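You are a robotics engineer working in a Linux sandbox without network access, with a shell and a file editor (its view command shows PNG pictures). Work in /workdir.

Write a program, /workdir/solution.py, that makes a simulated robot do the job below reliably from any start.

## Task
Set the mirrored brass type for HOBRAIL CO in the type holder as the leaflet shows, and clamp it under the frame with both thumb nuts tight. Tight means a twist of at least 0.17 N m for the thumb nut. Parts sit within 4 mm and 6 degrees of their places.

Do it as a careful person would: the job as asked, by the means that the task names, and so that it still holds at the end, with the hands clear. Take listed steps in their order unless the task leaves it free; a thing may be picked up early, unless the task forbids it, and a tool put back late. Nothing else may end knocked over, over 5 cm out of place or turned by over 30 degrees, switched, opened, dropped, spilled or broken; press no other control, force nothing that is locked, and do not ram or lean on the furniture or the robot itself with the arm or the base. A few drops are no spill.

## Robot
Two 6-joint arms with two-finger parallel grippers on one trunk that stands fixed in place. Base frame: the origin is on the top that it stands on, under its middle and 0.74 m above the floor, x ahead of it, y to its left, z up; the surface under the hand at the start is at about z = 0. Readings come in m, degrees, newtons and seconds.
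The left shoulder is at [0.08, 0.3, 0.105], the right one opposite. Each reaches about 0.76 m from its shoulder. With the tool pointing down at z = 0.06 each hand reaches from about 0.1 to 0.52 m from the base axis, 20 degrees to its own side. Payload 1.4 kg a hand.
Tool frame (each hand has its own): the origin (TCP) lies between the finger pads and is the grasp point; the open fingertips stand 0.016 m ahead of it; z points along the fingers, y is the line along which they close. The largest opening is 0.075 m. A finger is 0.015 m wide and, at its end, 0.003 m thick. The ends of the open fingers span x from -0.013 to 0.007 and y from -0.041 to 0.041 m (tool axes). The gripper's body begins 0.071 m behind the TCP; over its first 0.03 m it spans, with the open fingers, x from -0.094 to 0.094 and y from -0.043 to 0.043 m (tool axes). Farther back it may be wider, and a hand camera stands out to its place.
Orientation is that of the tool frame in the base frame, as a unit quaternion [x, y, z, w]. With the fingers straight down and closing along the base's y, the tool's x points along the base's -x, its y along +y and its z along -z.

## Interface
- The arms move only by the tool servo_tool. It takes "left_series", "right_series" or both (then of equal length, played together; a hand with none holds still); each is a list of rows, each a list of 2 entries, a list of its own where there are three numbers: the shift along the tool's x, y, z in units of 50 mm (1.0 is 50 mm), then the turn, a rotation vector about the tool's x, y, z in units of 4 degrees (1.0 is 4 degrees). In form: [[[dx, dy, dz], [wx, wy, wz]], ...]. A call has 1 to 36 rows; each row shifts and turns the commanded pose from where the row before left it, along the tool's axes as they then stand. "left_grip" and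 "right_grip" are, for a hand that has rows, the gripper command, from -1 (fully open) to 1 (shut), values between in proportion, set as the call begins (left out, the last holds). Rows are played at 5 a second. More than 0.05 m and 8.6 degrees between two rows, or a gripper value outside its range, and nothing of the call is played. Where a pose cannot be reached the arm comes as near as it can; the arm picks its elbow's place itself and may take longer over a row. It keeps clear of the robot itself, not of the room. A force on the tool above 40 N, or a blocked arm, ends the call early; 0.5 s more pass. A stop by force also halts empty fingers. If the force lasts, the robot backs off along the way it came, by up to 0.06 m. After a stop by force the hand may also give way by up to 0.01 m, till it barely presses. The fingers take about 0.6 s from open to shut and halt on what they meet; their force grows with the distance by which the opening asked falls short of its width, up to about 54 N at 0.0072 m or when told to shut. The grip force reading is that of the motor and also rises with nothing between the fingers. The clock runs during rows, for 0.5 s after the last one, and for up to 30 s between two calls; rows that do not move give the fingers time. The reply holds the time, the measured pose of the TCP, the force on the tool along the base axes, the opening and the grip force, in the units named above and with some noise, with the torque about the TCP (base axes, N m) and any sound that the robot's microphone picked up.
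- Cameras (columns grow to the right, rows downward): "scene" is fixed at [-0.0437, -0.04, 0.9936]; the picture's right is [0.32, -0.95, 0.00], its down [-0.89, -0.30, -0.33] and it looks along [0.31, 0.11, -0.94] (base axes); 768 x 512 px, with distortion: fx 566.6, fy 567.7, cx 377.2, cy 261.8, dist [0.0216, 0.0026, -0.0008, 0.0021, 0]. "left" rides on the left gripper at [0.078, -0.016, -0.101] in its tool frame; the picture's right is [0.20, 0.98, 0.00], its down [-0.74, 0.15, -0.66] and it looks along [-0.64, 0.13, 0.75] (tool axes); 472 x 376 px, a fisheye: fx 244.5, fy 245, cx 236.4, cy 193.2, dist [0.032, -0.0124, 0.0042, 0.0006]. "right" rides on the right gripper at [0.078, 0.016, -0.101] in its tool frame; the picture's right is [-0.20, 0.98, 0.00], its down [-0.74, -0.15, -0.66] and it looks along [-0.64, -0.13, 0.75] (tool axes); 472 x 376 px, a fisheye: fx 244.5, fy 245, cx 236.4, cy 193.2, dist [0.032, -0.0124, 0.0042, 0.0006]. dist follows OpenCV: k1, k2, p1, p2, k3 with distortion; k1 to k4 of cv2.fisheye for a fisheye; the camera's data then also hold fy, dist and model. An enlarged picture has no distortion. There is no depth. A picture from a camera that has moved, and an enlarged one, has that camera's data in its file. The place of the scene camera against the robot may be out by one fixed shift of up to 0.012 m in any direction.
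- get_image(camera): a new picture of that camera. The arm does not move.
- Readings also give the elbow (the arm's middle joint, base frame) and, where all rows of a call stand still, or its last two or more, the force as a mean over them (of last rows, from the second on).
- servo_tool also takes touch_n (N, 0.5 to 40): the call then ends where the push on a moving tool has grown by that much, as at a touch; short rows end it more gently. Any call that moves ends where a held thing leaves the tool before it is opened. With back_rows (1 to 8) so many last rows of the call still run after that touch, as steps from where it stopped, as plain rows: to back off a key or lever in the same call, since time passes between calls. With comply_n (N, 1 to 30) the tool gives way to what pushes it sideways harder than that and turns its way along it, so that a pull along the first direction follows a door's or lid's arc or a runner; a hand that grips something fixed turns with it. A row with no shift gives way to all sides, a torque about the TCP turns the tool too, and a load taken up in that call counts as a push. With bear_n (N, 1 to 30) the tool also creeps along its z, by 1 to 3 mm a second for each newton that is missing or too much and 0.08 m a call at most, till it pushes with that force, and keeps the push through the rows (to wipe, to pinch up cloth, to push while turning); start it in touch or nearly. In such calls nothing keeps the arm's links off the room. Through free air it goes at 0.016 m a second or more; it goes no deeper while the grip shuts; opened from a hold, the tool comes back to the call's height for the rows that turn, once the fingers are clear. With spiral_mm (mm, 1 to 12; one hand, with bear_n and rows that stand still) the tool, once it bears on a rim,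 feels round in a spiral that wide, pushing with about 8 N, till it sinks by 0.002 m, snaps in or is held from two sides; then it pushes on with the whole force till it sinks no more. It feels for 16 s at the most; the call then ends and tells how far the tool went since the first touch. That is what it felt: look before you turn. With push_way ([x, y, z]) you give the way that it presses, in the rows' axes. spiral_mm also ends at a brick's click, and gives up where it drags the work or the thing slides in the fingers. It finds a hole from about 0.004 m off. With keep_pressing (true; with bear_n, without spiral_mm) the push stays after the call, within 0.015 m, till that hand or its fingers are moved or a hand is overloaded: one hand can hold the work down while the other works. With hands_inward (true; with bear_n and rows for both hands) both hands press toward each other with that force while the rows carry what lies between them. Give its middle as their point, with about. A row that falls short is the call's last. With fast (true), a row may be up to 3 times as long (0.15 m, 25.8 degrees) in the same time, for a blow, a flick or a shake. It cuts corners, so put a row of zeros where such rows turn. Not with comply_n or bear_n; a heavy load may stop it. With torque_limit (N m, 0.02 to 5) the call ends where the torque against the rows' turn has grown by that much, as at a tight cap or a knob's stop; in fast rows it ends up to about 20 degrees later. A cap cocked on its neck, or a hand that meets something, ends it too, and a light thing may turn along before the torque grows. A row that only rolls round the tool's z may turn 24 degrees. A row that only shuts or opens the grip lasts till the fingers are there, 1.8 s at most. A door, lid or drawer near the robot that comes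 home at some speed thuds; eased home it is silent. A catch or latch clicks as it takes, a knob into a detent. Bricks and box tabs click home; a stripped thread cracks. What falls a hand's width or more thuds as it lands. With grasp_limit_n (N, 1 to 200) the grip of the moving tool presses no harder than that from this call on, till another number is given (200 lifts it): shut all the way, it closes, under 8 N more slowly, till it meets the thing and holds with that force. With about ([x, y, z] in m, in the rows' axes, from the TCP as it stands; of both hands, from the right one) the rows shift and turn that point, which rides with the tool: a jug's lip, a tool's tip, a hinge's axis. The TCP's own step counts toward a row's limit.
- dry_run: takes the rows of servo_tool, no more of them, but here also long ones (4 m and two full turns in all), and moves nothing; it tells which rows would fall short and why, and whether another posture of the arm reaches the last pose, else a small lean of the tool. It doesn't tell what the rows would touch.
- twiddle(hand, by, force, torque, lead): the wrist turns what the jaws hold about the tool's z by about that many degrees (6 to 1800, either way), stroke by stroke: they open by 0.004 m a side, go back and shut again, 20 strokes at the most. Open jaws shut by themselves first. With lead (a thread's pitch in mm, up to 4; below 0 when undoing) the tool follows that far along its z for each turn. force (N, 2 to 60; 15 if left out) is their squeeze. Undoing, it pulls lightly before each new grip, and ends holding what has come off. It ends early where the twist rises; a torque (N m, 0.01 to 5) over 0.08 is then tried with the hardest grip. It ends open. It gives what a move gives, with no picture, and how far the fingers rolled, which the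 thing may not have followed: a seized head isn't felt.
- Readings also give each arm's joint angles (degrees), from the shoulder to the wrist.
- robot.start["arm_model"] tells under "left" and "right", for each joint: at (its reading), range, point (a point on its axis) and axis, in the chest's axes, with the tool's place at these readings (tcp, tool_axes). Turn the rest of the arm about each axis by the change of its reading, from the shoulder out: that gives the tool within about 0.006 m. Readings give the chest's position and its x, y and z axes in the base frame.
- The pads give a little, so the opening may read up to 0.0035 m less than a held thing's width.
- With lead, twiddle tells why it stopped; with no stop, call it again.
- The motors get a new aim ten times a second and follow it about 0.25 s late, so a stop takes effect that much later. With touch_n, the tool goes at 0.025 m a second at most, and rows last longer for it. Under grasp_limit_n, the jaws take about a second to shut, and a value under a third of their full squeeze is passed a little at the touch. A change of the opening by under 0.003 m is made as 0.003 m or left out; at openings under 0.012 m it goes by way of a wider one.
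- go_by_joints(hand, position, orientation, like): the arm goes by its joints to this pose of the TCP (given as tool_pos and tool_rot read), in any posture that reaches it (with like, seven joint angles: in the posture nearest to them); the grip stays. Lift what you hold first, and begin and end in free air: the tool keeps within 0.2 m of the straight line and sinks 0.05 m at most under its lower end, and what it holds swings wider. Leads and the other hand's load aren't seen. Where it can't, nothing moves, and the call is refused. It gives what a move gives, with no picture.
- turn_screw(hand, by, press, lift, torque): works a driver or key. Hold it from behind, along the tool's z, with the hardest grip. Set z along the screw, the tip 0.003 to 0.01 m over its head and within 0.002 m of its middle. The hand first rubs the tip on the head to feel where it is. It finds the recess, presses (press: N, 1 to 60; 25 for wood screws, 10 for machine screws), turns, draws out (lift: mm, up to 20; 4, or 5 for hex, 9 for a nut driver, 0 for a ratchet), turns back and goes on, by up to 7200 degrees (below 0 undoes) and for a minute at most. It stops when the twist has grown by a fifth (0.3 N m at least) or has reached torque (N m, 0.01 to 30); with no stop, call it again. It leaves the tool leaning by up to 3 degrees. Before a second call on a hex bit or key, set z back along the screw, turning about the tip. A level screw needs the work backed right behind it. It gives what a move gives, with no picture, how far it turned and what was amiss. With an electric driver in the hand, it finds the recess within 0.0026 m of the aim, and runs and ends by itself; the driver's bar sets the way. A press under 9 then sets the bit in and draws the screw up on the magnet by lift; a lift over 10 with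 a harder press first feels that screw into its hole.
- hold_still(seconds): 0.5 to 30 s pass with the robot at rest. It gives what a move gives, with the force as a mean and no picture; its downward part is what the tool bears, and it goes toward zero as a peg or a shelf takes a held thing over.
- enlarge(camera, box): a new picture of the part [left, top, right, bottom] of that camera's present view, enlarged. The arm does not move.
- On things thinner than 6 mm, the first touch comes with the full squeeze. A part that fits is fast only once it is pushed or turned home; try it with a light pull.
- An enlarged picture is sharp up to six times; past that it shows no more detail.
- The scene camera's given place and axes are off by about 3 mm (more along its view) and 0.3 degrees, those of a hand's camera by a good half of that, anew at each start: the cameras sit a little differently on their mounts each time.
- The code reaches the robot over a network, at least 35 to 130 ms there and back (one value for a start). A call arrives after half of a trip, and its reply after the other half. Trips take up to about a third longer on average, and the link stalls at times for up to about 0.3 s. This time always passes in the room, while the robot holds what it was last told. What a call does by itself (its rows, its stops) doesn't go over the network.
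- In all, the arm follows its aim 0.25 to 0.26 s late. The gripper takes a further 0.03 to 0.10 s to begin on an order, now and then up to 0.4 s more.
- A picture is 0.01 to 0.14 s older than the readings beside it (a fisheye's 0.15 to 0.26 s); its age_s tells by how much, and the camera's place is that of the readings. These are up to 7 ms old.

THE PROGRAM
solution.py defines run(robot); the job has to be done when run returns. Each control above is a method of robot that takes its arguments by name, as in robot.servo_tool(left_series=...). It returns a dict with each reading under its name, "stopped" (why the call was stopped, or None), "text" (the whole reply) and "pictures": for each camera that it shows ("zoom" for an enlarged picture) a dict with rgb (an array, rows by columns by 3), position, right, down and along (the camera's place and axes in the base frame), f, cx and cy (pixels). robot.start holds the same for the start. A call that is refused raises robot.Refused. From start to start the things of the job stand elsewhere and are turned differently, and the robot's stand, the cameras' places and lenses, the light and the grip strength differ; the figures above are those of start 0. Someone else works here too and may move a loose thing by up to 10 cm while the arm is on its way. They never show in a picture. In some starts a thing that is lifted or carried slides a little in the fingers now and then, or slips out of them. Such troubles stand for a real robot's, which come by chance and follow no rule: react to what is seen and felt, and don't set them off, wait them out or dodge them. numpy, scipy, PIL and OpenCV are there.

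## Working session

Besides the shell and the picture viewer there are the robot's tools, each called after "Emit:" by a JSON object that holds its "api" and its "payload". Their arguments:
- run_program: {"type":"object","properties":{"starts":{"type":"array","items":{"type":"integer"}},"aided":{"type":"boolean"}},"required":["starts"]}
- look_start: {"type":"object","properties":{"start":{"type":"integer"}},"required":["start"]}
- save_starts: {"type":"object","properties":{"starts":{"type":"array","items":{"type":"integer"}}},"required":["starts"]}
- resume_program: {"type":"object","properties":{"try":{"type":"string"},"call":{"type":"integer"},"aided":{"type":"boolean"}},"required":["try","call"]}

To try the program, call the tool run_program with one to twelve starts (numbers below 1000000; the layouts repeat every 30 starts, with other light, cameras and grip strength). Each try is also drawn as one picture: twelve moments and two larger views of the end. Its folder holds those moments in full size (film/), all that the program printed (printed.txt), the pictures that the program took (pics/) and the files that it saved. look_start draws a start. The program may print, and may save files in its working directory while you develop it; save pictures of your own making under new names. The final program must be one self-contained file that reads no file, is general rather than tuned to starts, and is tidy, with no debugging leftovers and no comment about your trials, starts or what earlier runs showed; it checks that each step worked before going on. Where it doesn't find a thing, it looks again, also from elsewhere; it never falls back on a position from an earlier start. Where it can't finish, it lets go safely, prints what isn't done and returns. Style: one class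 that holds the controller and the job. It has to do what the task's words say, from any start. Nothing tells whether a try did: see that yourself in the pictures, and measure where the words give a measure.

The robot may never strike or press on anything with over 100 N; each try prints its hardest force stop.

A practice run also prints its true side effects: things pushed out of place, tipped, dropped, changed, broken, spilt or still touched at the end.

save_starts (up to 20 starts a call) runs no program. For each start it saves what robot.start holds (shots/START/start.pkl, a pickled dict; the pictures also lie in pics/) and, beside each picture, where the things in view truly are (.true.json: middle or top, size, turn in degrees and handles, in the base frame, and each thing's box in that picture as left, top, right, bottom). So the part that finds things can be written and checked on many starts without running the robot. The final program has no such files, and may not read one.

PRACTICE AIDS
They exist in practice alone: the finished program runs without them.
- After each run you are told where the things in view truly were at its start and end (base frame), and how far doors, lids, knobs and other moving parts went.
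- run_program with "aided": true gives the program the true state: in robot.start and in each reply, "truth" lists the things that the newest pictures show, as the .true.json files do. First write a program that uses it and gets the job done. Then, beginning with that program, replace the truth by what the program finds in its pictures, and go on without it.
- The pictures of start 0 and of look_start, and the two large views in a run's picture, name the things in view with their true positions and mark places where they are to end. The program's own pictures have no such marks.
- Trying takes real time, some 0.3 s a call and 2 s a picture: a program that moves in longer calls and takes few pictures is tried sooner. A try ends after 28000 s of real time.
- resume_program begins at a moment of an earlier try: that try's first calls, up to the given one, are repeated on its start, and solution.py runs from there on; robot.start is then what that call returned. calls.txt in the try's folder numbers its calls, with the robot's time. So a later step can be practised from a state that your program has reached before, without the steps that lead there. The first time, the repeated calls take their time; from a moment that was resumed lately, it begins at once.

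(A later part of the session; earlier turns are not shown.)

```bash
cd /workdir && cat src/a_head.py
```

```text
"""Sets the mirrored type HOBRAIL CO in its holder and clamps it under the frame.

Parts are found by fitting edge models of them to the camera pictures. Every fit also
refines an estimate of the arm's joint errors, and each grasp and each placement is aimed
from a fresh look through the hand's own camera.

Lengths are in mm and angles in degrees; poses are 4x4 matrices in the base frame.
"""
import functools
import itertools
from types import SimpleNamespace as Record

import cv2
import numpy as np
from numpy.lib.stride_tricks import sliding_window_view
from scipy.ndimage import gaussian_filter1d, maximum_filter, maximum_filter1d
from scipy.optimize import lsq_linear
from scipy.spatial import ConvexHull
from scipy.spatial.transform import Rotation

HANDS = ("left", "right")
JOINTS = [0, 1, 3, 4, 5, 6]
STILL = [[0, 0, 0], [0, 0, 0]]
# The likely sizes of an arm's unknown errors: six joint offsets, the sag of three joints and a shift of the whole.
ARM_ERRORS = np.array([2.0] * 6 + [1.0] * 3 + [6.0, 6.0, 1.5])

# The line in the leaflet's order, from the reader's right; "_" is the spacer.
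LINE = "HOBRAIL_CO"
WIDTHS = {"H": 18.1, "O": 20.4, "B": 15.6, "R": 16.7, "A": 22.0, "I": 12.0, "L": 14.2, "_": 13.0, "C": 19.4}
# Outlines of the mirrored faces seen from above, as x y pairs.
GLYPHS = {
    "H": ["-7.6 7.9 -7.6 -7.9 -3.9 -7.9 -3.9 -1.1 4 -1.1 4 -7.9 7.6 -7.9 7.6 7.9 4 7.9 4 1.6 -3.9 1.6 -3.9 7.9"],
    "O": ["0 7.9 -3.6 7.4 -6.5 5.8 -8.3 3.2 -8.9 0 -8.3 -3.2 -6.5 -5.8 -3.6 -7.4 "
          "0 -7.9 3.6 -7.4 6.5 -5.8 8.3 -3.2 8.9 0 8.3 3.2 6.5 5.8 3.6 7.4",
          "0 5.4 -2.8 4.8 -4.6 2.8 -5.2 0 -4.6 -2.8 -2.8 -4.8 0 -5.4 2.8 -4.8 4.6 -2.8 5.2 0 4.6 2.8 2.8 4.8"],
    "B": ["-3.5 7.4 -4.9 6.1 -5.5 4.5 -5.3 2.2 -3.3 .5 -5.1 -.5 -6.1 -1.9 -6.3 -4.3 -5.6 -6.2 -4.5 -7.2 "
          "-2.1 -7.9 6.4 -7.9 6.4 7.9 -1.2 7.9",
          "-3.3 -2.4 -1.6 -1 3.4 -1 3.4 -5.6 -1.5 -5.6 -3.3 -4.3", "-2.5 4.4 -1 5.5 3.4 5.5 3.4 1.5 -1 1.5 -2.4 2.4"],
    "R": ["6.9 7.9 -1.7 7.9 -3.6 7.3 -5.2 6.2 -6.2 4.3 -6 1.7 -5 0 -3 -1.4 -6.9 -7.9 -3.4 -7.9 .3 -1.9 "
          "3.9 -1.9 3.9 -7.9 6.9 -7.9", "-3 4.1 -1.3 5.4 3.9 5.4 3.9 .7 -1.3 .7 -3 2"],
    "A": ["-2.4 7.9 -9.5 -7.9 -5.6 -7.9 -3.7 -3.9 3.7 -3.9 5.6 -7.9 9.5 -7.9 2.4 7.9", "0 5.4 2.8 -1.3 -2.8 -1.3"],
    "I": ["-2.1 7.9 -2.1 -7.9 2.1 -7.9 2.1 7.9"],
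    "L": ["5.6 7.9 2.5 7.9 2.5 -5.5 -5.6 -5.5 -5.6 -7.9 5.6 -7.9"],
    "C": ["-5.7 6.7 -8 3.9 -4.9 3.1 -3.8 4.5 -2.1 5.3 .2 5.5 2 5.1 3.5 3.9 4.6 1.3 4.6 -.9 3.5 -3.7 1.5 -5.1 "
          "-1 -5.4 -3.5 -4.6 -5.3 -2.5 -8.2 -3.5 -6.4 -6.1 -3 -7.6 0 -7.9 3.2 -7.4 5.8 -6 7.6 -3.4 8.3 0 "
          "7.8 3.3 6.4 5.7 4.4 7.1 1.1 8 -3.1 7.8"],
}
BOARD_TOP, BOARD_SIZE = 12.0, (840.0, 330.0)
FOOT_DEPTH, FOOT_TOP, HEAD_DEPTH, HEAD_TOP, FACE_TOP = 22.0, 10.0, 18.6, 23.2, 25.0
HOLDER_SIZE, SLOT_SIZE, SLOT_FLOOR = (261.0, 55.8, 22.0), (174.4, 23.2), 12.0
STUD_X, STUD_TOP = 114.8, 36.0
FRAME_SIZE, WINDOW_SIZE, FRAME_REST = (257.0, 49.9, 8.0), (174.9, 20.2), 8.0
FRAME_TOP = HOLDER_SIZE[2] + FRAME_SIZE[2]
NUT_RADIUS, NUT_HEIGHT, PITCH = 12.0, 15.0, 1.0

# A finger's corners in the tool frame as (x, distance outward from its pad, z).
FINGER = np.array([[-4, 0, 16], [6, 0, 16], [-4, 3, 16], [6, 3, 16], [8, 0, 8], [8, 4, 8], [-15, 0, 2], [-15, 4, 2],
                   [-62, 0, -62], [-62, 22, -62], [14, 0, -62], [14, 26, -50]], float)
TIP = np.array([1.0, 0.0, 16.0])


def rotation(vector):
    return cv2.Rodrigues(np.radians(np.asarray(vector, float)))[0]


def turn_of(matrix):
    return np.degrees(Rotation.from_matrix(matrix[..., :3, :3]).as_rotvec())


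def pose(place=(0, 0, 0), turn=(0, 0, 0)):
    """The pose at a place, turned by a rotation vector or a matrix."""
    matrix = np.eye(4)
    matrix[:3, :3] = turn if np.ndim(turn) == 2 else rotation(turn)
    matrix[:3, 3] = place
    return matrix


def inverse(matrix):
    return pose(-matrix[:3, :3].T @ matrix[:3, 3], matrix[:3, :3].T)


def carry(matrix, points):
    return np.asarray(points, float) @ matrix[:3, :3].T + matrix[:3, 3]


def nudged(matrix, step):
    """The pose shifted by step[:3] and turned about its own origin by step[3:], in base axes."""
    return pose(matrix[:3, 3] + step[:3], rotation(step[3:]) @ matrix[:3, :3])


def difference(new, old):
    """The step for which nudged(old, step) is new; either may be a stack of poses."""
    return np.concatenate([(new - old)[..., :3, 3], turn_of(new[..., :3, :3] @ old[..., :3, :3].swapaxes(-1, -2))], -1)


def lever(offset):
    """Maps a small step about one point to the same step about a point at that offset."""
    matrix = np.eye(6)
    matrix[:3, 3:] = np.radians(np.cross(np.eye(3), offset).T)
    return matrix


def spread_along(matrix, deviations):
    """The covariance of a step with these deviations along and about a pose's own axes."""
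    root = np.kron(np.eye(2), matrix[:3, :3]) * deviations
    return root @ root.T


def orthonormal(columns):
    u, _, vt = np.linalg.svd(np.array(columns, float).T)
    return u @ vt


def heading(vector):
    return np.degrees(np.arctan2(vector[..., 1], vector[..., 0]))


def wrapped(angle):
    return (angle + 180) % 360 - 180


def at_least(height, matrix):
    """The pose, raised to a height if it is lower."""
    return pose([0, 0, max(0, height - matrix[2, 3])]) @ matrix


def pointing_down(place, yaw, lean=0.0):
    """A tool pose with the fingers down, leaning forward, and the camera looking toward yaw."""
    return pose(place, rotation([0, 0, yaw]) @ rotation([0, 180 - lean, 0]))


def rectangle(length, width, z):
    return np.array([[-length, -width, 2 * z], [length, -width, 2 * z], [length, width, 2 * z], [-length, width, 2 * z]]) / 2


def circle(x, radius, z, count=16):
    angles = np.arange(count) * 2 * np.pi / count
    radius *= 1 + 1.6 / count ** 2 * 2
    return np.c_[x + radius * np.cos(angles), radius * np.sin(angles), np.full(count, z)]


def outline(points):
    return list(zip(points, np.roll(points, -1, 0)))


def box_edges(length, width, bottom, top):
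    low, high = rectangle(length, width, bottom), rectangle(length, width, top)
    return outline(low) + outline(high) + list(zip(low, high))


def box_corners(low, high):
    return np.array(list(itertools.product(*zip(low, high))), float)


def solid(points):
    """The planes that bound the convex hull of the points."""
    return np.unique(ConvexHull(points).equations.round(6) + 0.0, axis=0)


def ring_solids(outer, inner, bottom, top):
    (length, width), (gap_x, gap_y) = np.array(outer[:2]) / 2, np.array(inner) / 2
    return [solid(box_corners(low, high)) for side in (-1, 1) for low, high in (
        ((-length, side * gap_y, bottom), (length, side * width, top)),
        ((side * gap_x, -width, bottom), (side * length, width, top)))]


def placed(solids, matrix):
    back = inverse(matrix)
    return [planes @ back for planes in solids]


def hidden(points, eye, solids):
    """Which points have a solid between them and the eye."""
    result = np.zeros(np.broadcast_shapes(points.shape, eye.shape)[:-1], bool)
    for planes in solids:
        near = points @ planes[:, :3].T + planes[:, 3] + 0.15
        far = eye @ planes[:, :3].T + planes[:, 3] + 0.15
        crossing = near / (near - far + 1e-9)
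        enter = np.where(near > 0, np.where(far > 0, 2, crossing), 0).max(-1)
        result |= enter < np.where(far > 0, crossing, 1).min(-1)
    return result


def clearance(points, solids):
    """How far each point stays outside the solids, at least."""
    return np.min([(points @ planes[:, :3].T + planes[:, 3]).max(1) for planes in solids] + [np.full(len(points), 999)], axis=0)


def make_shape(name, edges, solids, corners, step, flanks=()):
    """Samples a part's edges. Flanks (start, end, normal) on round faces show only on the outline."""
    points, runs, normals = [], [], []
    for start, end, normal in [(*edge, np.zeros(3)) for edge in edges] + list(flanks):
        start, end = np.array(start, float), np.array(end, float)
        count = max(1, round(np.linalg.norm(end - start) / step))
        points += [start + (end - start) * (i + 0.5) / count for i in range(count)]
        runs += [(end - start) / count] * count
        normals += [normal] * count
    return Record(name=name, points=np.array(points), runs=np.array(runs), normals=np.array(normals),
                  solids=solids, corners=corners, glyph=None, rests=[np.eye(4)], period=180, brass=False, faint=0.05,
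                  small=np.ptp(corners[:, 0]) < 50)


def round_flanks(x, radius, bottom, top):
    return [((x + radius * c, radius * s, bottom), (x + radius * c, radius * s, top), np.array([c, s, 0]))
            for c, s in zip(np.cos(np.arange(24) * np.pi / 12), np.sin(np.arange(24) * np.pi / 12))]


def resting(corners, turn):
    """The pose in which a part so turned lies on z = 0, with its middle over the origin."""
    turned = corners @ rotation(turn).T
    middle = (turned.min(0) + turned.max(0)) / 2
    return pose([-middle[0], -middle[1], -turned[:, 2].min()], turn)


def tumbles(shape):
    """Poses of a part, with its middle at the origin, for all the ways in which it may lean."""
    poses = []
    for tilt in range(0, 181, 18):
        count = max(1, round(shape.period / 18 * np.sin(np.radians(tilt))))
        turns = [rotation([tilt, 0, 0]) @ rotation([0, 0, shape.period * i / count]) for i in range(count)]
        poses += [pose(turn=turn) @ pose(-shape.corners.mean(0)) for turn in turns]
    return poses


def block_shape(letter):
    x, foot, head = WIDTHS[letter] / 2, FOOT_DEPTH / 2, HEAD_DEPTH / 2
    half = [(foot, 0), (foot, FOOT_TOP), (head, FOOT_TOP), (head, HEAD_TOP)]
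    profile = half + [(-y, z) for y, z in half[::-1]]
    sides = [np.array([(side, y, z) for y, z in profile]) for side in (-x, x)]
    edges = outline(sides[0]) + outline(sides[1]) + list(zip(*sides))
    loops = [np.array(text.split(), float).reshape(-1, 2) for text in GLYPHS.get(letter, [])]
    faces = [np.c_[loop, np.full(len(loop), FACE_TOP)] for loop in loops]
    solids = [solid(box_corners((-x, -foot, 0), (x, foot, FOOT_TOP))),
              solid(box_corners((-x, -head, 0), (x, head, HEAD_TOP)))]
    shape = make_shape(letter, edges + [edge for face in faces for edge in outline(face)], solids,
                       np.vstack(sides + faces[:1]), 2.2)
    shape.period = 180 if letter in "HOI_" else 360
    tipped = 90 + np.degrees(np.arctan2(foot - head, HEAD_TOP - FOOT_TOP))
    turns = [(0, 0, 0), (0, 90, 0), (tipped, 0, 0), (0, 180, 0), (0, -90, 0), (-tipped, 0, 0)]
    shape.rests = [resting(shape.corners, turn) for turn in turns]
    shape.width, shape.plane, shape.brass = 2 * x, FACE_TOP if loops else HEAD_TOP, bool(loops)
    shape.faint = 0.05 if loops else 0.025
    shape.grasps = grasp_choices([(1, HEAD_DEPTH, [0, 0, 15.8]), (0, 2 * x, [0, 0, 8]), (2, shape.plane, [0, 0, shape.plane / 2])])
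    rim = np.vstack([np.linspace(FINGER[a], FINGER[b], 40) for a, b in ((0, 6), (6, 8), (1, 4), (4, 10))])
    for grasp in shape.grasps:
        # To be set, a block must stand proud of the fingers on the side that meets its neighbour.
        pads = carry(grasp.pose, rim)
        excess = max(0, pads[pads[:, 2] < HEAD_TOP + 0.5, 0].max(initial=0) - x + 0.5)
        grasp.final = grasp.axis == 1 and grasp.pose[2, 2] < -0.85 and excess < x + 2.5
        grasp.pose[0, 3] -= excess * grasp.final
    if loops:
        mask = cv2.fillPoly(np.zeros((240, 240), np.uint8), [np.int32(loop * 10 + 120) for loop in loops], 255)
        grid = np.array(list(itertools.product(np.arange(-x + 1, x - 0.9, 0.8), np.arange(-8.4, 8.5, 0.8))))
        cells = np.int32(grid * 10 + 120)
        shape.glyph = Record(points=np.c_[grid, np.full(len(grid), FACE_TOP)],
                             ink=cv2.GaussianBlur(mask, (0, 0), 4)[cells[:, 1], cells[:, 0]] / 255)
    return shape


def nut_shape():
    face, low, high = circle(0, 10.85, NUT_HEIGHT, 24), circle(0, 11.65, 4.8, 24), circle(0, 11.65, 13.6, 24)
    collar = circle(0, 6, 0, 16)
    edges = [edge for loop in (face, low, collar, circle(0, 3.7, NUT_HEIGHT, 12), circle(0, 3.7, 0, 12)) for edge in outline(loop)]
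    solids = [solid(np.vstack(loops) * [0.99, 0.99, 1]) for loops in ((face, low, high), (collar, collar + [0, 0, 5]))]
    shape = make_shape("nut", edges, solids, np.vstack([face, low, high, collar]), 2.5, round_flanks(0, 11.8, 5, 13.6))
    shape.rests += [resting(shape.corners, turn) for turn in ((0, 90, 0), (0, 180, 0))]
    shape.width, shape.plane, shape.period, shape.brass = 2 * NUT_RADIUS, NUT_HEIGHT, 0, True
    plumb = Record(pose=pose([0, 0, 23.5], [0, 180, 0]), width=shape.width, final=True)
    leaning = [grasp for grasp in grasp_choices([(1, shape.width, [0, 0, 8.5])], 4.5, 0) if grasp.pose[1, 1] > 0 and grasp.pose[2, 2] > -0.99]
    shape.grasps = [Record(pose=pose(turn=[0, 0, yaw]) @ grasp.pose, width=grasp.width, axis=1, final=grasp.final)
                    for yaw in range(0, 360, 30) for grasp in [plumb] + leaning]
    return shape


def grasp_choices(axes, overshoot=0.0, rise=5.0):
    """Tool poses in a part's frame, for (closing axis, width, point between the fingertips) entries."""
    choices = []
    angles = np.add.outer([0, 90, 180, 270], [0, 15, 26, 37.5, 52.5, 64, 75]).ravel()
    for (axis, width, point), sign, angle in itertools.product(axes, (1, -1), angles):
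        closing = sign * np.eye(3)[axis]
        forward = rotation(closing * angle) @ -np.eye(3)[0 if axis == 2 else 2]
        turn = np.c_[np.cross(closing, forward), closing, forward]
        tip = point + forward * [overshoot, 0, 0] + [0, 0, rise * abs(turn[2, 0])]
        choices.append(Record(pose=pose(tip - turn @ TIP, turn), width=width, axis=axis, final=False))
    return choices


def holder_shape():
    length, width, top = HOLDER_SIZE
    edges = box_edges(length, width, 0, top) + box_edges(*SLOT_SIZE, SLOT_FLOOR, top)
    solids = ring_solids(HOLDER_SIZE, SLOT_SIZE, 0, top)
    solids.append(solid(np.vstack([rectangle(length, width, z) for z in (0, SLOT_FLOOR)])))
    flanks = []
    for x in (-STUD_X, STUD_X):
        edges += outline(circle(x, 2.05, STUD_TOP, 8))
        flanks += round_flanks(x, 3, top, STUD_TOP - 1)
        solids.append(solid(np.vstack([circle(x, 2.6, top, 8), circle(x, 2.6, STUD_TOP - 1, 8)])))
    shape = make_shape("holder", edges, solids, np.vstack([rectangle(length, width, z) for z in (0, top)]), 4, flanks)
    shape.width, shape.plane, shape.grasps = width, top, grasp_choices([(1, width, [0, 0, 7])])
    return shape


def frame_shape():
    length, width, top = FRAME_SIZE
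    edges = box_edges(length, width, 0, top) + box_edges(*WINDOW_SIZE, 0, top)
    edges += outline(circle(-STUD_X, 3.25, top, 12)) + outline(circle(STUD_X, 3.25, top, 12))
    shape = make_shape("frame", edges, ring_solids(FRAME_SIZE, WINDOW_SIZE, 0, top),
                       np.vstack([rectangle(length, width, z) for z in (0, top)]), 4)
    shape.width, shape.plane, shape.grasps = width, top, grasp_choices([(1, width, [0, 0, 2.3])])
    for grasp in shape.grasps:
        # Held a little off its middle, the frame shows the end of its window to the hand's camera.
        grasp.pose[0, 3] += 12 * np.sign(grasp.pose[0, 0])
        grasp.final = grasp.pose[2, 2] < -0.8
    return shape


def joined(shape, others):
    """A shape with other (shape, pose) pairs fixed to it."""
    members = [(shape, np.eye(4))] + others
    return Record(**{**vars(shape),
                     "points": np.vstack([carry(where, member.points) for member, where in members]),
                     "runs": np.vstack([member.runs @ where[:3, :3].T for member, where in members]),
                     "normals": np.vstack([member.normals @ where[:3, :3].T for member, where in members]),
                     "solids": [planes for member, where in members for planes in placed(member.solids, where)]})


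def board_shape():
    top = rectangle(*BOARD_SIZE, 0)
    shape = make_shape("board", outline(top), [], top, 12)
    shape.plane = 0
    return shape


def pad_shape(opening):
    """The outline of both pads near their tips, in the tool frame."""
    edges = [edge for y in (-opening / 2, opening / 2) for edge in
             (((-3.5, y, 16), (5.5, y, 16)), ((-4.5, y, 15.4), (-12.5, y, 6)))]
    return make_shape("pads", edges, [], FINGER, 1.0)


def hand_hulls(opening):
    """The corners of the two fingers, the gripper's body and the wrist, in the tool frame."""
    fingers = [(FINGER + [0, opening / 2, 0]) * [1, side, 1] for side in (-1, 1)]
    return fingers + [box_corners((-70, -45, -100), (42, 45, -66)), box_corners((-32, -32, -220), (32, 32, -100))]


@functools.cache
def hand_points(opening):
    """Points spread over the fingers, the body, the camera and the wrist, in the tool frame."""
    left, right, _, wrist = hand_hulls(opening)
    points = [list(itertools.product(np.linspace(-94, 94, 18), np.linspace(-43, 43, 9), [-71])),
              list(itertools.product([-94, 98], np.linspace(-43, 43, 9), [-101])), box_corners((64, -30, -125), (98, 30, -93)), wrist]
    for hull in (left, right):
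        edges = {tuple(sorted(edge)) for face in ConvexHull(hull).simplices for edge in outline(face)}
        points += [np.linspace(hull[a], hull[b], int(np.linalg.norm(hull[a] - hull[b]) / 11) + 2) for a, b in edges]
    return np.unique(np.vstack(points), axis=0)
```

```bash
cd /workdir && cat src/b_arm.py
```

```text
class TypeSetter:
    """Controls both arms and does the job."""

    def __init__(self, robot):
        self.robot = robot
        self.state = robot.start
        self.random = np.random.default_rng(0)
        self.arms = {hand: self.make_arm(hand) for hand in HANDS}
        self.scene = Record(lens=robot.start["pictures"]["scene"], errors=np.zeros(1), spread=np.eye(1) * 8.0 ** 2)
        self.shapes = {letter: block_shape(letter) for letter in WIDTHS}
        self.shapes.update(nut=nut_shape(), holder=holder_shape(), frame=frame_shape())
        self.holder, self.frame = self.make_part("holder"), self.make_part("frame")
        self.blocks = [self.make_part(letter) for letter in LINE]
        self.nuts = [self.make_part("nut") for _ in range(2)]
        self.parts = [self.holder, self.frame] + self.blocks + self.nuts
        self.board, self.frame_home, self.walls, self.rests = None, None, [], []
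        self.phantoms, self.vain_searches = [], 0

    def make_part(self, name):
        """A part's record: pose is where it lies, trace where it was lost, seat its pose in the holder once it is set."""
        return Record(shape=self.shapes[name], pose=None, trace=None, raised=0.0, askew=False, seat=None, hand=None, turned=0.0)

    # ---- Kinematics ----

    def make_arm(self, hand):
        start = self.robot.start
        model, lens = start["arm_model"][hand], start["pictures"][hand]
        chest = pose(np.array(start["chest position"]) * 1000, orthonormal(start["chest axes"]))
        axes, points = np.array(model["axis"], float)[JOINTS] @ chest[:3, :3].T, carry(chest, np.array(model["point"])[JOINTS] * 1000)
        axes /= np.linalg.norm(axes, axis=1, keepdims=True)
        twists = np.zeros((6, 4, 4))
        twists[:, :3, :3], twists[:, :3, 3] = np.cross(np.eye(3), axes[:, None]), np.cross(points, axes)
        return Record(zero=np.array(model["at"], float)[JOINTS], limits=np.array(model["range"], float)[JOINTS],
                      points=points, axes=axes, twists=twists, side=1 if hand == "left" else -1,
                      tool=chest @ pose(np.array(model["tcp"]) * 1000, orthonormal(model["tool_axes"])),
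                      lens=lens, mount=inverse(self.reading(hand)) @ self.camera_pose(lens), mount_error=np.zeros(3),
                      errors=np.zeros(12), spread=np.diag(ARM_ERRORS ** 2),
                      load=None, grasp=None, aim=None, haven=self.reading(hand), holder_seen=None, misses=[])

    def reading(self, hand):
        return pose(np.array(self.state[hand + "_tool_pos"]) * 1000,
                    Rotation.from_quat(self.state[hand + "_tool_rot"]).as_matrix())

    def joints(self, hand):
        return np.array(self.state[hand + "_joint angles"], float)[JOINTS]

    def opening(self, hand):
        return self.state[hand + "_grip_width"] * 1000

    def chain(self, hand, joints):
        """The tool's pose at a set of joint angles, or at each of many, and each joint's axis and a point on it."""
        arm = self.arms[hand]
        angles = np.radians(joints - arm.zero)[..., None, None]
        links = np.eye(4) + np.sin(angles) * arm.twists + (1 - np.cos(angles)) * (arm.twists @ arm.twists)
        for i in range(1, 6):
            links[..., i, :, :] = links[..., i - 1, :, :] @ links[..., i, :, :]
        axes, points = ((links[..., :3, :3] @ vectors[..., None])[..., 0] for vectors in (arm.axes, arm.points))
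        return links[..., 5, :, :] @ arm.tool, axes, points + links[..., :3, 3]

    def forward(self, hand, joints):
        """The tool's pose at these joint angles and its change per degree of each."""
        matrix, axes, points = self.chain(hand, joints)
        shifts = np.radians(np.cross(axes, matrix[..., None, :3, 3] - points))
        return matrix, np.concatenate([shifts, axes], -1).swapaxes(-1, -2)

    def corrected(self, hand, joints):
        """The tool's true pose at these readings and its change with the arm's errors."""
        errors = self.arms[hand].errors
        load, actual = -self.forward(hand, joints)[1][..., 2, 1:4] / 5, joints + errors[:6]
        actual[..., 1:4] += load * errors[6:9]
        matrix, jacobian = self.forward(hand, actual)
        matrix[..., :3, 3] += errors[9:]
        sag = jacobian[..., 1:4] * load[..., None, :]
        return matrix, np.concatenate([jacobian, sag, np.broadcast_to(np.eye(6, 3), sag.shape)], -1)

    def tool(self, hand):
        """The best estimate of the tool's true pose."""
        joints = self.joints(hand)
        return self.corrected(hand, joints)[0] @ inverse(self.forward(hand, joints)[0]) @ self.reading(hand)

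    def first_guess(self, hand, target):
        arm = self.arms[hand]
        bearing = heading(target[..., :2, 3] - arm.points[0, :2])
        joints = np.array([0, 20, 85, 70, 90, 0]) + np.multiply.outer(bearing, [arm.axes[0, 2], 0, 0, 0, 0, 0])
        joints[..., 5] = wrapped(heading(-target[..., :3, 0]) - bearing) * self.chain(hand, joints)[1][..., 5, 2]
        return joints

    def solve(self, hand, target):
        """The joint readings for a true tool pose, or for each of many, and how far they keep from their limits."""
        joints, (low, high) = self.first_guess(hand, target), self.arms[hand].limits.T
        for _ in range(14):
            matrix, jacobian = self.corrected(hand, joints)
            error, jacobian = difference(target, matrix), jacobian[..., :6]
            reached = abs(error).max(-1) < 0.03
            if reached.all():
                break
            back = jacobian.swapaxes(-1, -2)
            step = np.linalg.solve(back @ jacobian + 1e-3 * np.eye(6), back @ error[..., None])[..., 0]
            joints = joints + step / np.maximum(1, abs(step).max(-1, keepdims=True) / 30)
        slack = np.minimum(np.minimum(joints - low, high - joints).min(-1), self.base_room(hand, joints) + 5)
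        return joints, np.where(reached, slack, -99)

    def closest(self, hand, target, margin):
        """The joint readings, a margin inside their limits, that bring the tool nearest to a true pose."""
        joints, slack = self.solve(hand, target)
        if slack > margin:
            return joints
        low, high = (self.arms[hand].limits + [margin, -margin]).T
        low[2] += 15
        joints = self.first_guess(hand, target).clip(low, high)
        for _ in range(12):
            matrix, jacobian = self.corrected(hand, joints)
            bounds = np.maximum(low - joints, -20) - 1e-6, np.minimum(high - joints, 20) + 1e-6
            joints = joints + lsq_linear(jacobian[:, :6], difference(target, matrix), bounds, method="bvls").x
        return joints

    def base_room(self, hand, joints):
        """How far the hand, at these joint readings, stays from what the robot allows near the arms' bases."""
        arm = self.arms[hand]
        marks = np.array([[88, -16 * arm.side, -84, 1], [-19, 33, -63, 1], [-19, -33, -63, 1], [0, 0, 0, 1], [0, 0, -190, 1]])
        balls = marks @ self.chain(hand, joints)[0].swapaxes(-1, -2)
        own = np.hypot(np.linalg.norm(balls[..., :2] - arm.points[0, :2], axis=-1), np.maximum(0, balls[..., 2] - 110))
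        other = np.linalg.norm(balls[..., :2] - arm.points[0, :2] * [1, -1], axis=-1)
        return np.minimum(own - [82, 113, 113, 0, 0], other - [110, 140, 140, 150, 150]).min(-1)

    def limbs(self, hand, joints):
        """An arm's bulk at these joint angles, as solids."""
        tool, _, (base, shoulder, elbow, wrist, _, _) = self.chain(hand, joints)
        knee = elbow + (elbow - shoulder) * 0.18
        ball = np.vstack([np.eye(3) * 48, np.eye(3) * -48, box_corners((-30,) * 3, (30,) * 3)])
        links = [solid(np.vstack([ball + start, ball + end])) for start, end in ((base, shoulder), (shoulder, knee), (knee, wrist))]
        return links + [solid(np.vstack([ball + wrist, carry(tool, np.vstack(hand_hulls(75) + [[90, 0, -100]]))]))]

    # ---- Motion ----

    def call(self, name, **arguments):
        try:
            reply = getattr(self.robot, name)(**arguments)
        except self.robot.Refused as refusal:
            return {"stopped": str(refusal), "pictures": {}}
        if "t" in reply:
            self.state = reply
        return reply

    def rows(self, start, end, step):
        """Rows that lead from one pose to another in a straight line."""
        change = inverse(start) @ end
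        shift, turn = change[:3, 3], turn_of(change)
        count = int(max(1, np.ceil(np.linalg.norm(shift) / step), np.ceil(np.linalg.norm(turn) / min(8, step))))
        return [[(rotation(turn * i / count).T @ shift / count / 50).tolist(), (turn / count / 4).tolist()]
                for i in range(count)]

    def play(self, hand, rows, **options):
        """Plays rows and tells whether they ran to their end."""
        for first in range(0, len(rows), 36):
            reply = self.call("servo_tool", **{hand + "_series": rows[first:first + 36]}, **options)
            if reply["stopped"] or "out of reach" in reply["text"]:
                return False
        return True

    def move(self, hand, *targets, step=15, settle=1, margin=2.5, onward=False, **options):
        """Moves the tool straight through true poses, from where it is or onward from its last aim."""
        arm = self.arms[hand]
        here, way, rows = arm.aim if onward else self.reading(hand), [self.joints(hand)], []
        for target in targets:
            joints = self.closest(hand, target, margin)
            # A long roll is taken in stages, since the short way round may lead into the wrist's stop.
            way += list(np.linspace(way[-1], joints, int(abs(joints - way[-1])[5] / 120) + 2)[1:])
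        for joints in way[1:]:
            arm.aim = self.forward(hand, joints)[0]
            rows += self.rows(here, arm.aim, step)
            here = arm.aim
        return self.play(hand, rows + [STILL] * settle, **options)

    def shift(self, hand, offset, **options):
        """Moves the tool by an offset along the base axes."""
        return self.move(hand, pose(offset) @ self.tool(hand), **options)

    def grip(self, hand, opening, **options):
        command = float(np.clip(1 - 2 * opening / 75, -1, 1))
        self.play(hand, [STILL] * 3, **{hand + "_grip": command}, **options)

    def swing_over(self, hand, target, height, margin):
        """Rises, swings over to a pose by the joints and comes down on it; tells whether it got there."""
        arm, stops = self.arms[hand], [at_least(height, matrix) for matrix in (self.tool(hand), target)]
        spokes = [(stop[:3, 3] - arm.points[0]) * [1, 1, 0] for stop in stops]
        if max(heading(spoke) * arm.side for spoke in spokes) > 25:
            # Out at its side the arm swings drawn in, to keep off whatever stands beside the bench.
            stops[1:1] = [pose(spoke * (300 / np.linalg.norm(spoke) - 1)) @ stop
                          for stop, spoke in zip(stops, spokes) if np.linalg.norm(spoke) > 310]
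        path = [self.closest(hand, stops[0], margin)]
        for stop in stops[1:]:
            joints = self.closest(hand, stop, margin)
            path += list(np.linspace(path[-1], joints, int(abs(joints - path[-1]).max() / 6) + 2)[1:])
        way = [at_least(height, self.corrected(hand, joints)[0]) for joints in path]
        return self.move(hand, *way, target, step=35, settle=2, margin=margin)

    def travel(self, hand, target, height=100):
        """Goes to a pose over the top, if it is barred then back and round by the front; tells whether it got there."""
        arm = self.arms[hand]
        for margin, stops in ((4, []), (8, []), (12, [arm.haven, self.parking(hand, 0)])):
            if all(self.swing_over(hand, stop, height, margin) for stop in stops + [target]):
                arm.haven = at_least(height, target)
                return True
            if self.state["stopped"]:
                break
        return False
```

```bash
cd /workdir && cat src/d_find.py
```

```text
    def calibrate_arm(self, hand):
        """Learns an arm's errors from varied views of the holder and the frame, afresh if later views don't bear them out."""
        arm, marks = self.arms[hand], [part for part in (self.frame, self.holder) if part.seat is None and part.pose is not None]
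        options = [(target, self.solve(hand, target)[0]) for part in marks for end in (-80, 0, 80)
                   for target in self.vantages(hand, carry(part.pose, [end, 0, 0]), (110, 130), 15)]
        visited, good, bad = [self.joints(hand)], 0, 0
        while options and good < 8 and len(visited) < 25:
            if good == 0:
                arm.errors, arm.spread = np.zeros(12), np.diag(ARM_ERRORS ** 2)
            novelty = [min(np.linalg.norm((joints - other) * [2, 2, 2, 2, 2, 1]) for other in visited) for _, joints in options]
            target, joints = options.pop(np.argsort(novelty)[-1 if good else min(4 * len(visited) - 4, len(options) // 2)])
            visited.append(joints)
            self.travel(hand, target, 110)
            for part in marks:
                view = self.shoot(hand, carry(part.pose, part.shape.corners * [1.1, 1.8, 1]))
                found = view and self.locate(view, part, part.pose, 1.5, 0.3)
                if found and found.share > 0.45 and found.score > (0.68 if good else 0.77) and found.strain < 6:
                    self.absorb(found)
                    good += 1
                elif found and found.share > 0.45 and good:
                    bad += 1
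            if bad > good + 1:
                good, bad = 0, 0
        return good >= 4

    def calibrate(self):
        for hand, arm in self.arms.items():
            self.make_way(hand)
            self.grip(hand, 75)
            self.travel(hand, pointing_down([280, 250 * arm.side, 120], 0), 120)
            self.calibrate_mount(hand)
            self.grip(hand, 30)
            self.calibrate_arm(hand)

    def vantages(self, hand, point, heights, margin=6):
        """Tool poses from which the hand's camera has a clear view of a point."""
        for yaw, lean, height in itertools.product(range(-180, 180, 30), (0, 20), heights):
            target = pointing_down([0, 0, height], yaw, lean)
            eye = carry(target, self.arms[hand].mount[:3, 3])
            ahead = (eye[2] - point[2]) * np.tan(np.radians(lean * 0.6 + 12))
            target[:2, 3] = point[:2] - eye[:2] - rotation([0, 0, yaw])[:2, 0] * ahead
            if self.feasible(hand, target, 40, margin):
                yield target

    def nearest(self, hand, targets):
        """One of the tool poses that take the least turning of the joints; None if there is none."""
        return min(targets, default=None,
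                   key=lambda target: np.linalg.norm(self.solve(hand, target)[0] - self.joints(hand)) + 30 * self.random.random())

    # ---- The bench ----

    def parking(self, hand, bearing=60, radius=320):
        """A high tool pose at a bearing outward from the arm's base."""
        arm = self.arms[hand]
        place = arm.points[0] * [1, 1, 0] + rotation([0, 0, bearing * arm.side]) @ [radius, 0, 160]
        return pointing_down(place, bearing * arm.side, 22)

    def park(self, hand, target=None):
        target = self.parking(hand) if target is None else target
        if np.linalg.norm(difference(target, self.tool(hand))[:3]) > 30:
            self.travel(hand, target, 140)

    def make_way(self, hand):
        """Takes the other hand aside."""
        other = HANDS[1 - HANDS.index(hand)]
        place, side = self.tool(other)[:3, 3], self.arms[other].side
        if place[1] * side < 450 or place[2] < 130 or self.state[other + "_elbow"][1] * side < 0.285:
            self.park(other)

    def unveil(self, points):
        """Takes both arms to where they hide the fewest of the points from the scene camera; tells which then show."""
        eye, shown = self.camera_pose(self.scene.lens)[:3, 3], np.ones(len(points), bool)
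        for hand in sorted(HANDS, key=lambda hand: abs(self.tool(hand)[1, 3])):
            stands = [*itertools.product((60, 85, 110, 40, 20, -20), (220, 320)), (60, 420), (85, 420)]
            options = [self.parking(hand, bearing, radius) for bearing, radius in stands]
            veils = [hidden(points, eye, self.limbs(hand, self.solve(hand, target)[0])) for target in options]
            best = int(np.argmin([veil.sum() for veil in veils]))
            self.park(hand, options[best])
            shown &= ~veils[best]
        return shown

    def find_board(self):
        """Finds the board in scene pictures that between them show all of the bench."""
        shape, middle, views, layers = board_shape(), np.array([300.0, 0, BOARD_TOP]), [], 0
        unseen = np.array(list(itertools.product(range(130, 520, 30), range(-450, 550, 30), [BOARD_TOP])))
        while len(views) < 3 and len(unseen) > 8:
            unseen = unseen[~self.unveil(unseen)]
            views.append(self.shoot("scene", box_corners((60, -520, 0), (560, 620, 0))))
            maps = self.edge_maps(views[-1], middle, 750, 4)
            maps.layers = layers = np.maximum(layers, maps.layers * ~hidden(maps.points, maps.eye, views[-1].blockers))
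        start = self.sweep(maps, shape, pose(middle), np.arange(70, 110, 0.7), 250)[0][1]
        fits = [self.fit(view, shape, start, self.view_spread(view, start, 6, 1), view.blockers) for view in views]
        best = max((found for found in fits if found and found.score > 0.3), key=lambda found: found.score * found.share, default=None)
        if best is not None:
            self.board = self.levelled(best.pose, BOARD_TOP)
        return best is not None

    def find_long(self, part):
        """Finds the holder or the frame through the scene camera, with the arms at one place after another."""
        grid = carry(self.board, list(itertools.product(range(-270, 271, 30), range(-120, 211, 30), [10])))
        guesses = [(pose(self.board[:3, 3] + [0, 0, raised]), 300) for raised in ((0,) if part is self.holder else (FRAME_REST, 0))]
        part.askew, wanted = part.trace is not None, grid
        if part.askew:
            guesses += [(pose(part.trace + [0, 0, raised], [roll, 0, 0]), 130)
                        for raised, roll in ((33, 0), (12, 25), (12, -25), (33, 25), (33, -25), (18, 47), (18, -47))]
        for attempt, share in enumerate((0.75, 0.55, 0.55, 0.45, 0.3)):
            self.unveil(wanted)
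            view = self.shoot("scene", grid)
            fits = [found for guess, radius in guesses for found in self.long_fits(view, part, guess, radius)]
            finds = [self.confirm(part, rough) for rough in sorted(fits, key=lambda found: -found.score - 0.2 * found.share)[:4]]
            best = max((found for found in finds if found), key=lambda found: found.score + 0.2 * found.share, default=None)
            if best is not None and best.share > share:
                part.raised = best.guess[2, 3] - BOARD_TOP
                part.pose = self.settled(part, best.pose) if part.askew else self.levelled(self.absorb(best), best.guess[2, 3])
                return True
            wanted = grid[self.random.random(len(grid)) < 0.03] if best is None or attempt == 1 else carry(best.pose, part.shape.points)
        return False

    def confirm(self, part, rough):
        """A close fit of a long part where a rough one has it; None if that doesn't bear it out."""
        guess = rough.pose if part.askew else self.levelled(rough.pose, rough.guess[2, 3])
        view = self.shoot("scene", carry(guess, part.shape.corners * [1.1, 1.5, 1]))
        found = view and self.locate(view, part, guess, 4, 0.5)
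        return found if found and found.score > max(0.55, 0.7 - 0.2 * found.share) and (part.askew or self.tells_apart(part, found)) else None

    def long_fits(self, view, part, guess, radius):
        """Rough fits of a long part at the likeliest places in a picture, within a radius of a guess."""
        (shape, members), starts = self.assembly(part), []
        maps = self.edge_maps(view, guess[:3, 3] + [0, 0, shape.plane], radius + 160, 2.5)
        self.blank(maps, carry(self.board, box_corners((-600, -600, 0), (600, -BOARD_SIZE[1] / 2, 0))), 0)
        for _, start in self.sweep(maps, shape, guess, np.arange(0, 180, 1.5), radius, 3):
            if len(starts) < radius // 100 and all(np.linalg.norm(start[:3, 3] - other[:3, 3]) > 35 for other in starts):
                starts.append(start)
        occluders = view.blockers + self.obstacles(*members) * part.askew
        fits = [self.fit(view, shape, start, self.view_spread(view, start, 5, 1.5, part.askew), occluders) for start in starts]
        return [found for found in fits if found is not None]

    def tells_apart(self, part, found):
        """Whether a fit shows this long part and not its look-alike: the frame is the one with the bare board inside."""
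        other = self.frame if part is self.holder else self.holder
        if other.pose is not None and other.seat is None and np.linalg.norm(other.pose[:2, 3] - found.pose[:2, 3]) < 40:
            return False
        view = found.view
        rival = self.fit(view, other.shape, found.pose, self.view_spread(view, found.pose, 5, 0.5) + np.diag([0, 0, 30, 0, 0, 0]),
                         view.blockers, pose([0, 0, part.shape.plane - other.shape.plane]) @ found.pose)
        return other.seat is not None or rival is None or rival.score < found.score

    @staticmethod
    def levelled(where, height):
        """A long part's pose laid flat at a height, with its x axis toward the robot's left."""
        return pose([*where[:2, 3], height], [0, 0, heading(where[:3, 0]) % 180])

    def off_board(self, points):
        """How far points lie beyond the board's edge; negative on the board."""
        return (abs(carry(inverse(self.board), points)[..., :2]) - np.array(BOARD_SIZE) / 2).max(-1)

    def floors(self, point):
        """The heights that the surface at a point may have: the board's, the table's or, at the edge, either."""
        outside = self.off_board(point)
        return [BOARD_TOP] * int(outside < 12) + [0.0] * int(outside > -6)

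    def surroundings(self):
        """The leaflet behind the board, the room well beyond its ends and the robot's own posts and base plates, as solids."""
        edge = -BOARD_SIZE[1] / 2 - 6
        leaflet = [(x, y, z) for x in (-600, 600) for y, z in ((edge, -20), (edge - 130, 300), (edge - 400, 300), (edge - 400, -20))]
        beyond = box_corners((BOARD_SIZE[0] / 2 + 215, -600, -20), (1200, 600, 600))
        bases = [arm.points[0] * [1, 1, 0] for arm in self.arms.values()]
        posts = [np.vstack([circle(0, 42, z, 8) for z in (-20, 150)]) + base for base in bases + [np.zeros(3)]]
        plates = [box_corners((-36, -100, -20), (36, 100, 12)) + base for base in bases]
        room = [carry(self.board, corners) for corners in (leaflet, beyond, beyond * [-1, 1, 1])]
        return [solid(corners) for corners in room + posts + plates]

    def feasible(self, hand, target, opening, margin):
        """Whether the arm reaches a pose and keeps a margin to the surroundings there."""
        if self.solve(hand, target)[1] < 5:
            return False
        return clearance(carry(target, hand_points(opening)), self.walls).min() > margin

    # ---- Loose parts ----

    def judge(self, found):
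        """Rates a fit from 0 to about 1, by its edges, its colour and its letter."""
        shape, view = found.shape, found.view
        merit = found.score + 0.08 * (shape.name == "nut")
        middle = shape.corners.mean(0)
        points = carry(found.pose, middle + (shape.points[found.shown] - middle) * 0.7)
        colours = self.sample(view, self.project(view, points)[0][None])[0]
        golden = (colours[:, 0] - colours[:, 2] > 0.3).mean()
        if shape.glyph is not None and found.pose[2, 2] > 0.8:
            merit = 0.6 * merit + 0.45 * self.glyph_match(view, shape, found.pose, view.blockers)
        # Steel may mirror the wooden table, so a golden tint counts only a little against it.
        return merit - (max(0, 0.6 - golden) if shape.brass else 0.15 * golden)

    def explained(self, found):
        """The share of the picture's edges on and around a fitted part that its model accounts for."""
        shape, view, cell = found.shape, found.view, 3
        middle = carry(found.pose, shape.corners).mean(0)
        centre, scale = self.project(view, middle)[0], view.focal / np.linalg.norm(middle - view.pose[:3, 3]) / cell
        patch = self.sample(view, np.dstack(np.meshgrid(*[np.arange(-75, 76)] * 2)) * scale + centre)
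        slopes = [cv2.Sobel(cv2.GaussianBlur(patch, (0, 0), 0.8), cv2.CV_32F, i, 1 - i) for i in (0, 1)]
        power = np.sqrt(sum((slope ** 2).mean(2) for slope in slopes)).clip(0.12, 0.5) - 0.12

        def cells(points):
            return np.int32((self.project(view, carry(found.pose, points))[0] - centre) / scale + 75.5)

        area, lines = np.zeros((2, 151, 151), np.uint8)
        cv2.fillConvexPoly(area, cv2.convexHull(cells(shape.corners * 1.25 - shape.corners.mean(0) * 0.25)), 1)
        ends = [cells((shape.points + shape.runs * side)[found.shown]) for side in (-0.5, 0.5)]
        cv2.polylines(lines, np.stack(ends, 1), False, 1, 5)
        return (power * lines).sum() / ((power * (area | lines)).sum() + 1e-6)

    def identify(self, view, maps, centres, kinds, askew):
        """The part, out of (shape, way of lying) kinds, that best explains the edges near one of the centres."""
        trials = []
        for centre, (shape, rest) in itertools.product(centres, kinds):
            upright = rest[2, 2] > 0.99
            yaws = np.arange(0, (shape.period or 1) if upright else 360, 12 if askew else 7.5)
            for rank, (score, start) in enumerate(self.sweep(maps, shape, pose(centre) @ rest, yaws, 11)[:3]):
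                if upright and shape.glyph is not None:
                    score = 0.8 * score + 0.15 * self.glyph_match(view, shape, start, [])
                trials.append((score - 0.04 * rank * (not upright), shape, start))
        trials.sort(key=lambda trial: -trial[0])
        fixed, fits = self.obstacles(*self.loose()), []
        for score, shape, start in trials[:24 if askew else 8]:
            found = score > 0.2 and self.fit(view, shape, start, self.view_spread(view, start, 1.2, 4, askew), view.blockers + fixed)
            if found and found.share > 0.6 and clearance(carry(found.pose, shape.corners).mean(0)[None], fixed)[0] > 1:
                found.merit = self.judge(found)
                found.rating = found.merit + 0.5 * self.explained(found)
                fits.append(found)
        return max(fits, key=lambda found: found.rating + 0.06 * (found.pose[2, 2] > 0.8), default=None)

    def convincing(self, found, askew):
        """Whether a fit shows a real part. It takes more askew, off the board or where a hand met nothing; less after a vain search."""
        middle = carry(found.pose, found.shape.corners).mean(0)
        if clearance(middle[None], self.walls)[0] < 6:
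            return False
        doubt = 0.1 * sum(np.linalg.norm((middle - place)[:2]) < 15 for place in self.phantoms) - 0.06 * min(2, self.vain_searches)
        if found.view.camera == "scene":
            return found.merit > 0.56 + doubt
        return found.rating > (1.19 if askew else 1.03 if self.off_board(middle) < -5 else 1.11) + doubt

    def footings(self, eye, point, askew):
        """Where a part seen toward a point would be: its place on the floor, or its middle on whatever the sight meets."""
        ray = (point - eye) / (point[2] - eye[2])
        if askew:
            middles = eye + np.outer(np.arange(70, 8, -1) - eye[2], ray)
            room = np.minimum(clearance(middles, self.obstacles(*self.loose())), middles[:, 2] - BOARD_TOP * (self.off_board(middles) < 0))
            return [middles[np.argmax(room < 9.5)]]
        middles = [(eye + ray * (floor + 15 - eye[2]), floor) for floor in (BOARD_TOP, 0.0)]
        return [np.r_[middle[:2], floor] for middle, floor in middles if floor in self.floors(middle)]

    def spot(self, view, centre, radius, manner):
        """The small parts, not yet known, that a picture shows lying in a manner within a square around centre."""
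        kinds, askew = self.kinds(manner), manner == "askew"
        if view is None or not kinds:
            return []
        maps = self.edge_maps(view, np.r_[centre[:2], BOARD_TOP + 22], radius + 45, 1.0)
        fixtures = [carry(where, part.shape.corners) for part in (self.holder, self.frame) if (where := self.whereabouts(part)) is not None]
        for corners in view.hulls[:3] + ([] if askew else fixtures):
            self.blank(maps, corners, 2.5)
        for corners in self.rests:
            self.blank(maps, corners, 3.5 if askew else 9)
        sums = np.array([cv2.blur(layer, (24, 24)) for layer in maps.layers])
        busy = np.minimum(sums[:4], sums[4:]).max(0)
        ground, (rows, columns) = maps.points, np.indices(busy.shape)
        busy[busy < maximum_filter(busy, 9)] = 0
        busy[(abs(ground - centre)[..., :2] > radius).any(-1) | (carry(inverse(self.board), ground)[..., 1] < -BOARD_SIZE[1] / 2)] = 0

        def strike(shape, where, reach):
            column, row = self.cast(maps, carry(where, shape.corners).mean(0))
            busy[np.hypot(rows - row, columns - column) < reach] = 0

        for part in self.loose():
            if part.pose is not None:
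                strike(part.shape, part.pose, 20)
        finds = []
        for _ in range(14):
            peak = np.unravel_index(busy.argmax(), busy.shape)
            if busy[peak] < 0.035:
                break
            centres = [place for place in self.footings(maps.eye, ground[peak], askew)
                       if not hidden(place[None] + [0, 0, 15], maps.eye, view.blockers)[0]]
            found = self.identify(view, maps, centres, kinds, askew)
            busy[np.hypot(rows - peak[0], columns - peak[1]) < 15] = 0
            if found and self.convincing(found, askew):
                finds.append(found)
                strike(found.shape, found.pose, 24)
        return finds

    def loose(self):
        return [part for part in self.blocks + self.nuts if part.seat is None]

    def tiles(self, size, margin):
        """The middles of squares that cover the board, and the table around it by a margin."""
        low, high = np.array(BOARD_SIZE) / -2 - [margin, 0], np.array(BOARD_SIZE) / 2 + margin
        ranges = [np.linspace(a + size / 2, b - size / 2, int(np.ceil((b - a) / size))) for a, b in zip(low, high)]
        return carry(self.board, list(itertools.product(*ranges, [0])))

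    def kinds(self, manner):
        """The (shape, way of lying) pairs to look for: all loose parts upright, missing ones flat, lost ones askew."""
        parts = [part for part in self.loose() if manner == "upright" or part.pose is None and (manner == "flat" or part.trace is not None)]
        ways = {"upright": lambda shape: shape.rests[:1], "askew": tumbles,
                "flat": lambda shape: shape.rests[:len(shape.rests) - 2 * (shape.period == 180)]}[manner]
        return [(shape, way) for shape in {part.shape.name: part.shape for part in parts}.values() for way in ways(shape)]

    def clues(self):
        """Yields places worth a close look, each with whether a part may lie askew there."""
        unseen, tried = self.tiles(30, 110), []
        traces = [part.trace for part in self.loose() if part.pose is None and part.trace is not None]
        perches = [carry(part.pose, [x, 0, 0]) for part in (self.frame, self.holder) for x in (-90, 0, 90)
                   if traces and part.seat is None and part.pose is not None]
        perches.sort(key=lambda place: np.linalg.norm(place - traces[0]))

        def fresh(views, manner):
            finds = [found for view in views for found in self.spot(*view, manner)]
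            places = [(found.merit < 0.68, carry(found.pose, found.shape.corners).mean(0)) for found in finds]
            for _, place in sorted(places, key=lambda entry: (entry[0], entry[1][1])):
                known = [carry(part.pose, part.shape.corners).mean(0) for part in self.loose() if part.pose is not None]
                if all(np.linalg.norm((place - other)[:2]) > 22 for other in known + tried):
                    tried.append(place)
                    yield place, False

        yield from [(trace, False) for trace in traces]
        for attempt in range(3):
            shown = self.unveil(unseen + [0, 0, 12])
            views = [(self.shoot("scene", centre + box_corners((-115, -115, 0), (115, 115, 20))), centre, 108)
                     for centre in self.tiles(200, 110) if (abs(unseen[shown] - centre).max(1) < 100).any()]
            yield from fresh(views, "upright")
            if sum(part.pose is None for part in self.loose()) < 3:
                yield from fresh(views, "flat")
            if attempt == 0:
                yield from [(place, True) for place in traces + perches]
            unseen = unseen[~shown]
            if not len(unseen):
                break
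        yield from [(place, True) for place in perches + sorted(self.tiles(130, 110), key=lambda centre: centre[1])]

    @staticmethod
    def nearer_first(point):
        return HANDS if point[1] > 0 else HANDS[::-1]

    def inspect(self, centre, askew):
        """Takes a close look at a place with the nearer hand that can, and notes the parts that show there."""
        centre = np.r_[centre[:2], BOARD_TOP]
        for hand in self.nearer_first(centre):
            target = self.nearest(hand, self.vantages(hand, centre, (120,), 12))
            if target is not None and self.arms[hand].load is None:
                self.make_way(hand)
                self.grip(hand, 75)
                self.travel(hand, target, 120)
                return self.take_stock(hand, centre, 75, askew)

    def take_stock(self, hand, centre, radius, askew=False):
        """Gives the places of the new parts that this hand's camera shows around centre to parts of their kinds."""
        view = self.shoot(hand, centre + box_corners((-radius - 10, -radius - 10, 0), (radius + 10, radius + 10, 25)))
        for manner in ("upright", "flat", "askew")[:2 + askew]:
            for found in sorted(self.spot(view, centre, radius, manner), key=lambda found: -found.rating):
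                twins = sorted((part for part in self.loose() if part.shape is found.shape), key=lambda part: part.pose is not None)
                if twins[0].pose is None or (len(twins) == 1 and manner == "upright" and found.merit > 0.85):
                    twins[0].askew = manner == "askew"
                    twins[0].pose = self.settled(twins[0], found.pose)

    @staticmethod
    def lose(part, place=None):
        """Forgets a part's pose, but not the place to look for it first."""
        place = carry(part.pose, part.shape.corners).mean(0) if place is None else place
        part.pose, part.trace = None, np.r_[place[:2], BOARD_TOP]

    def search(self, *parts):
        """Looks for small parts until all are known; tells whether they are."""
        for place, askew in self.clues():
            self.inspect(place, askew)
            if all(part.pose is not None for part in parts):
                return True
        self.vain_searches += 1
        return False
```

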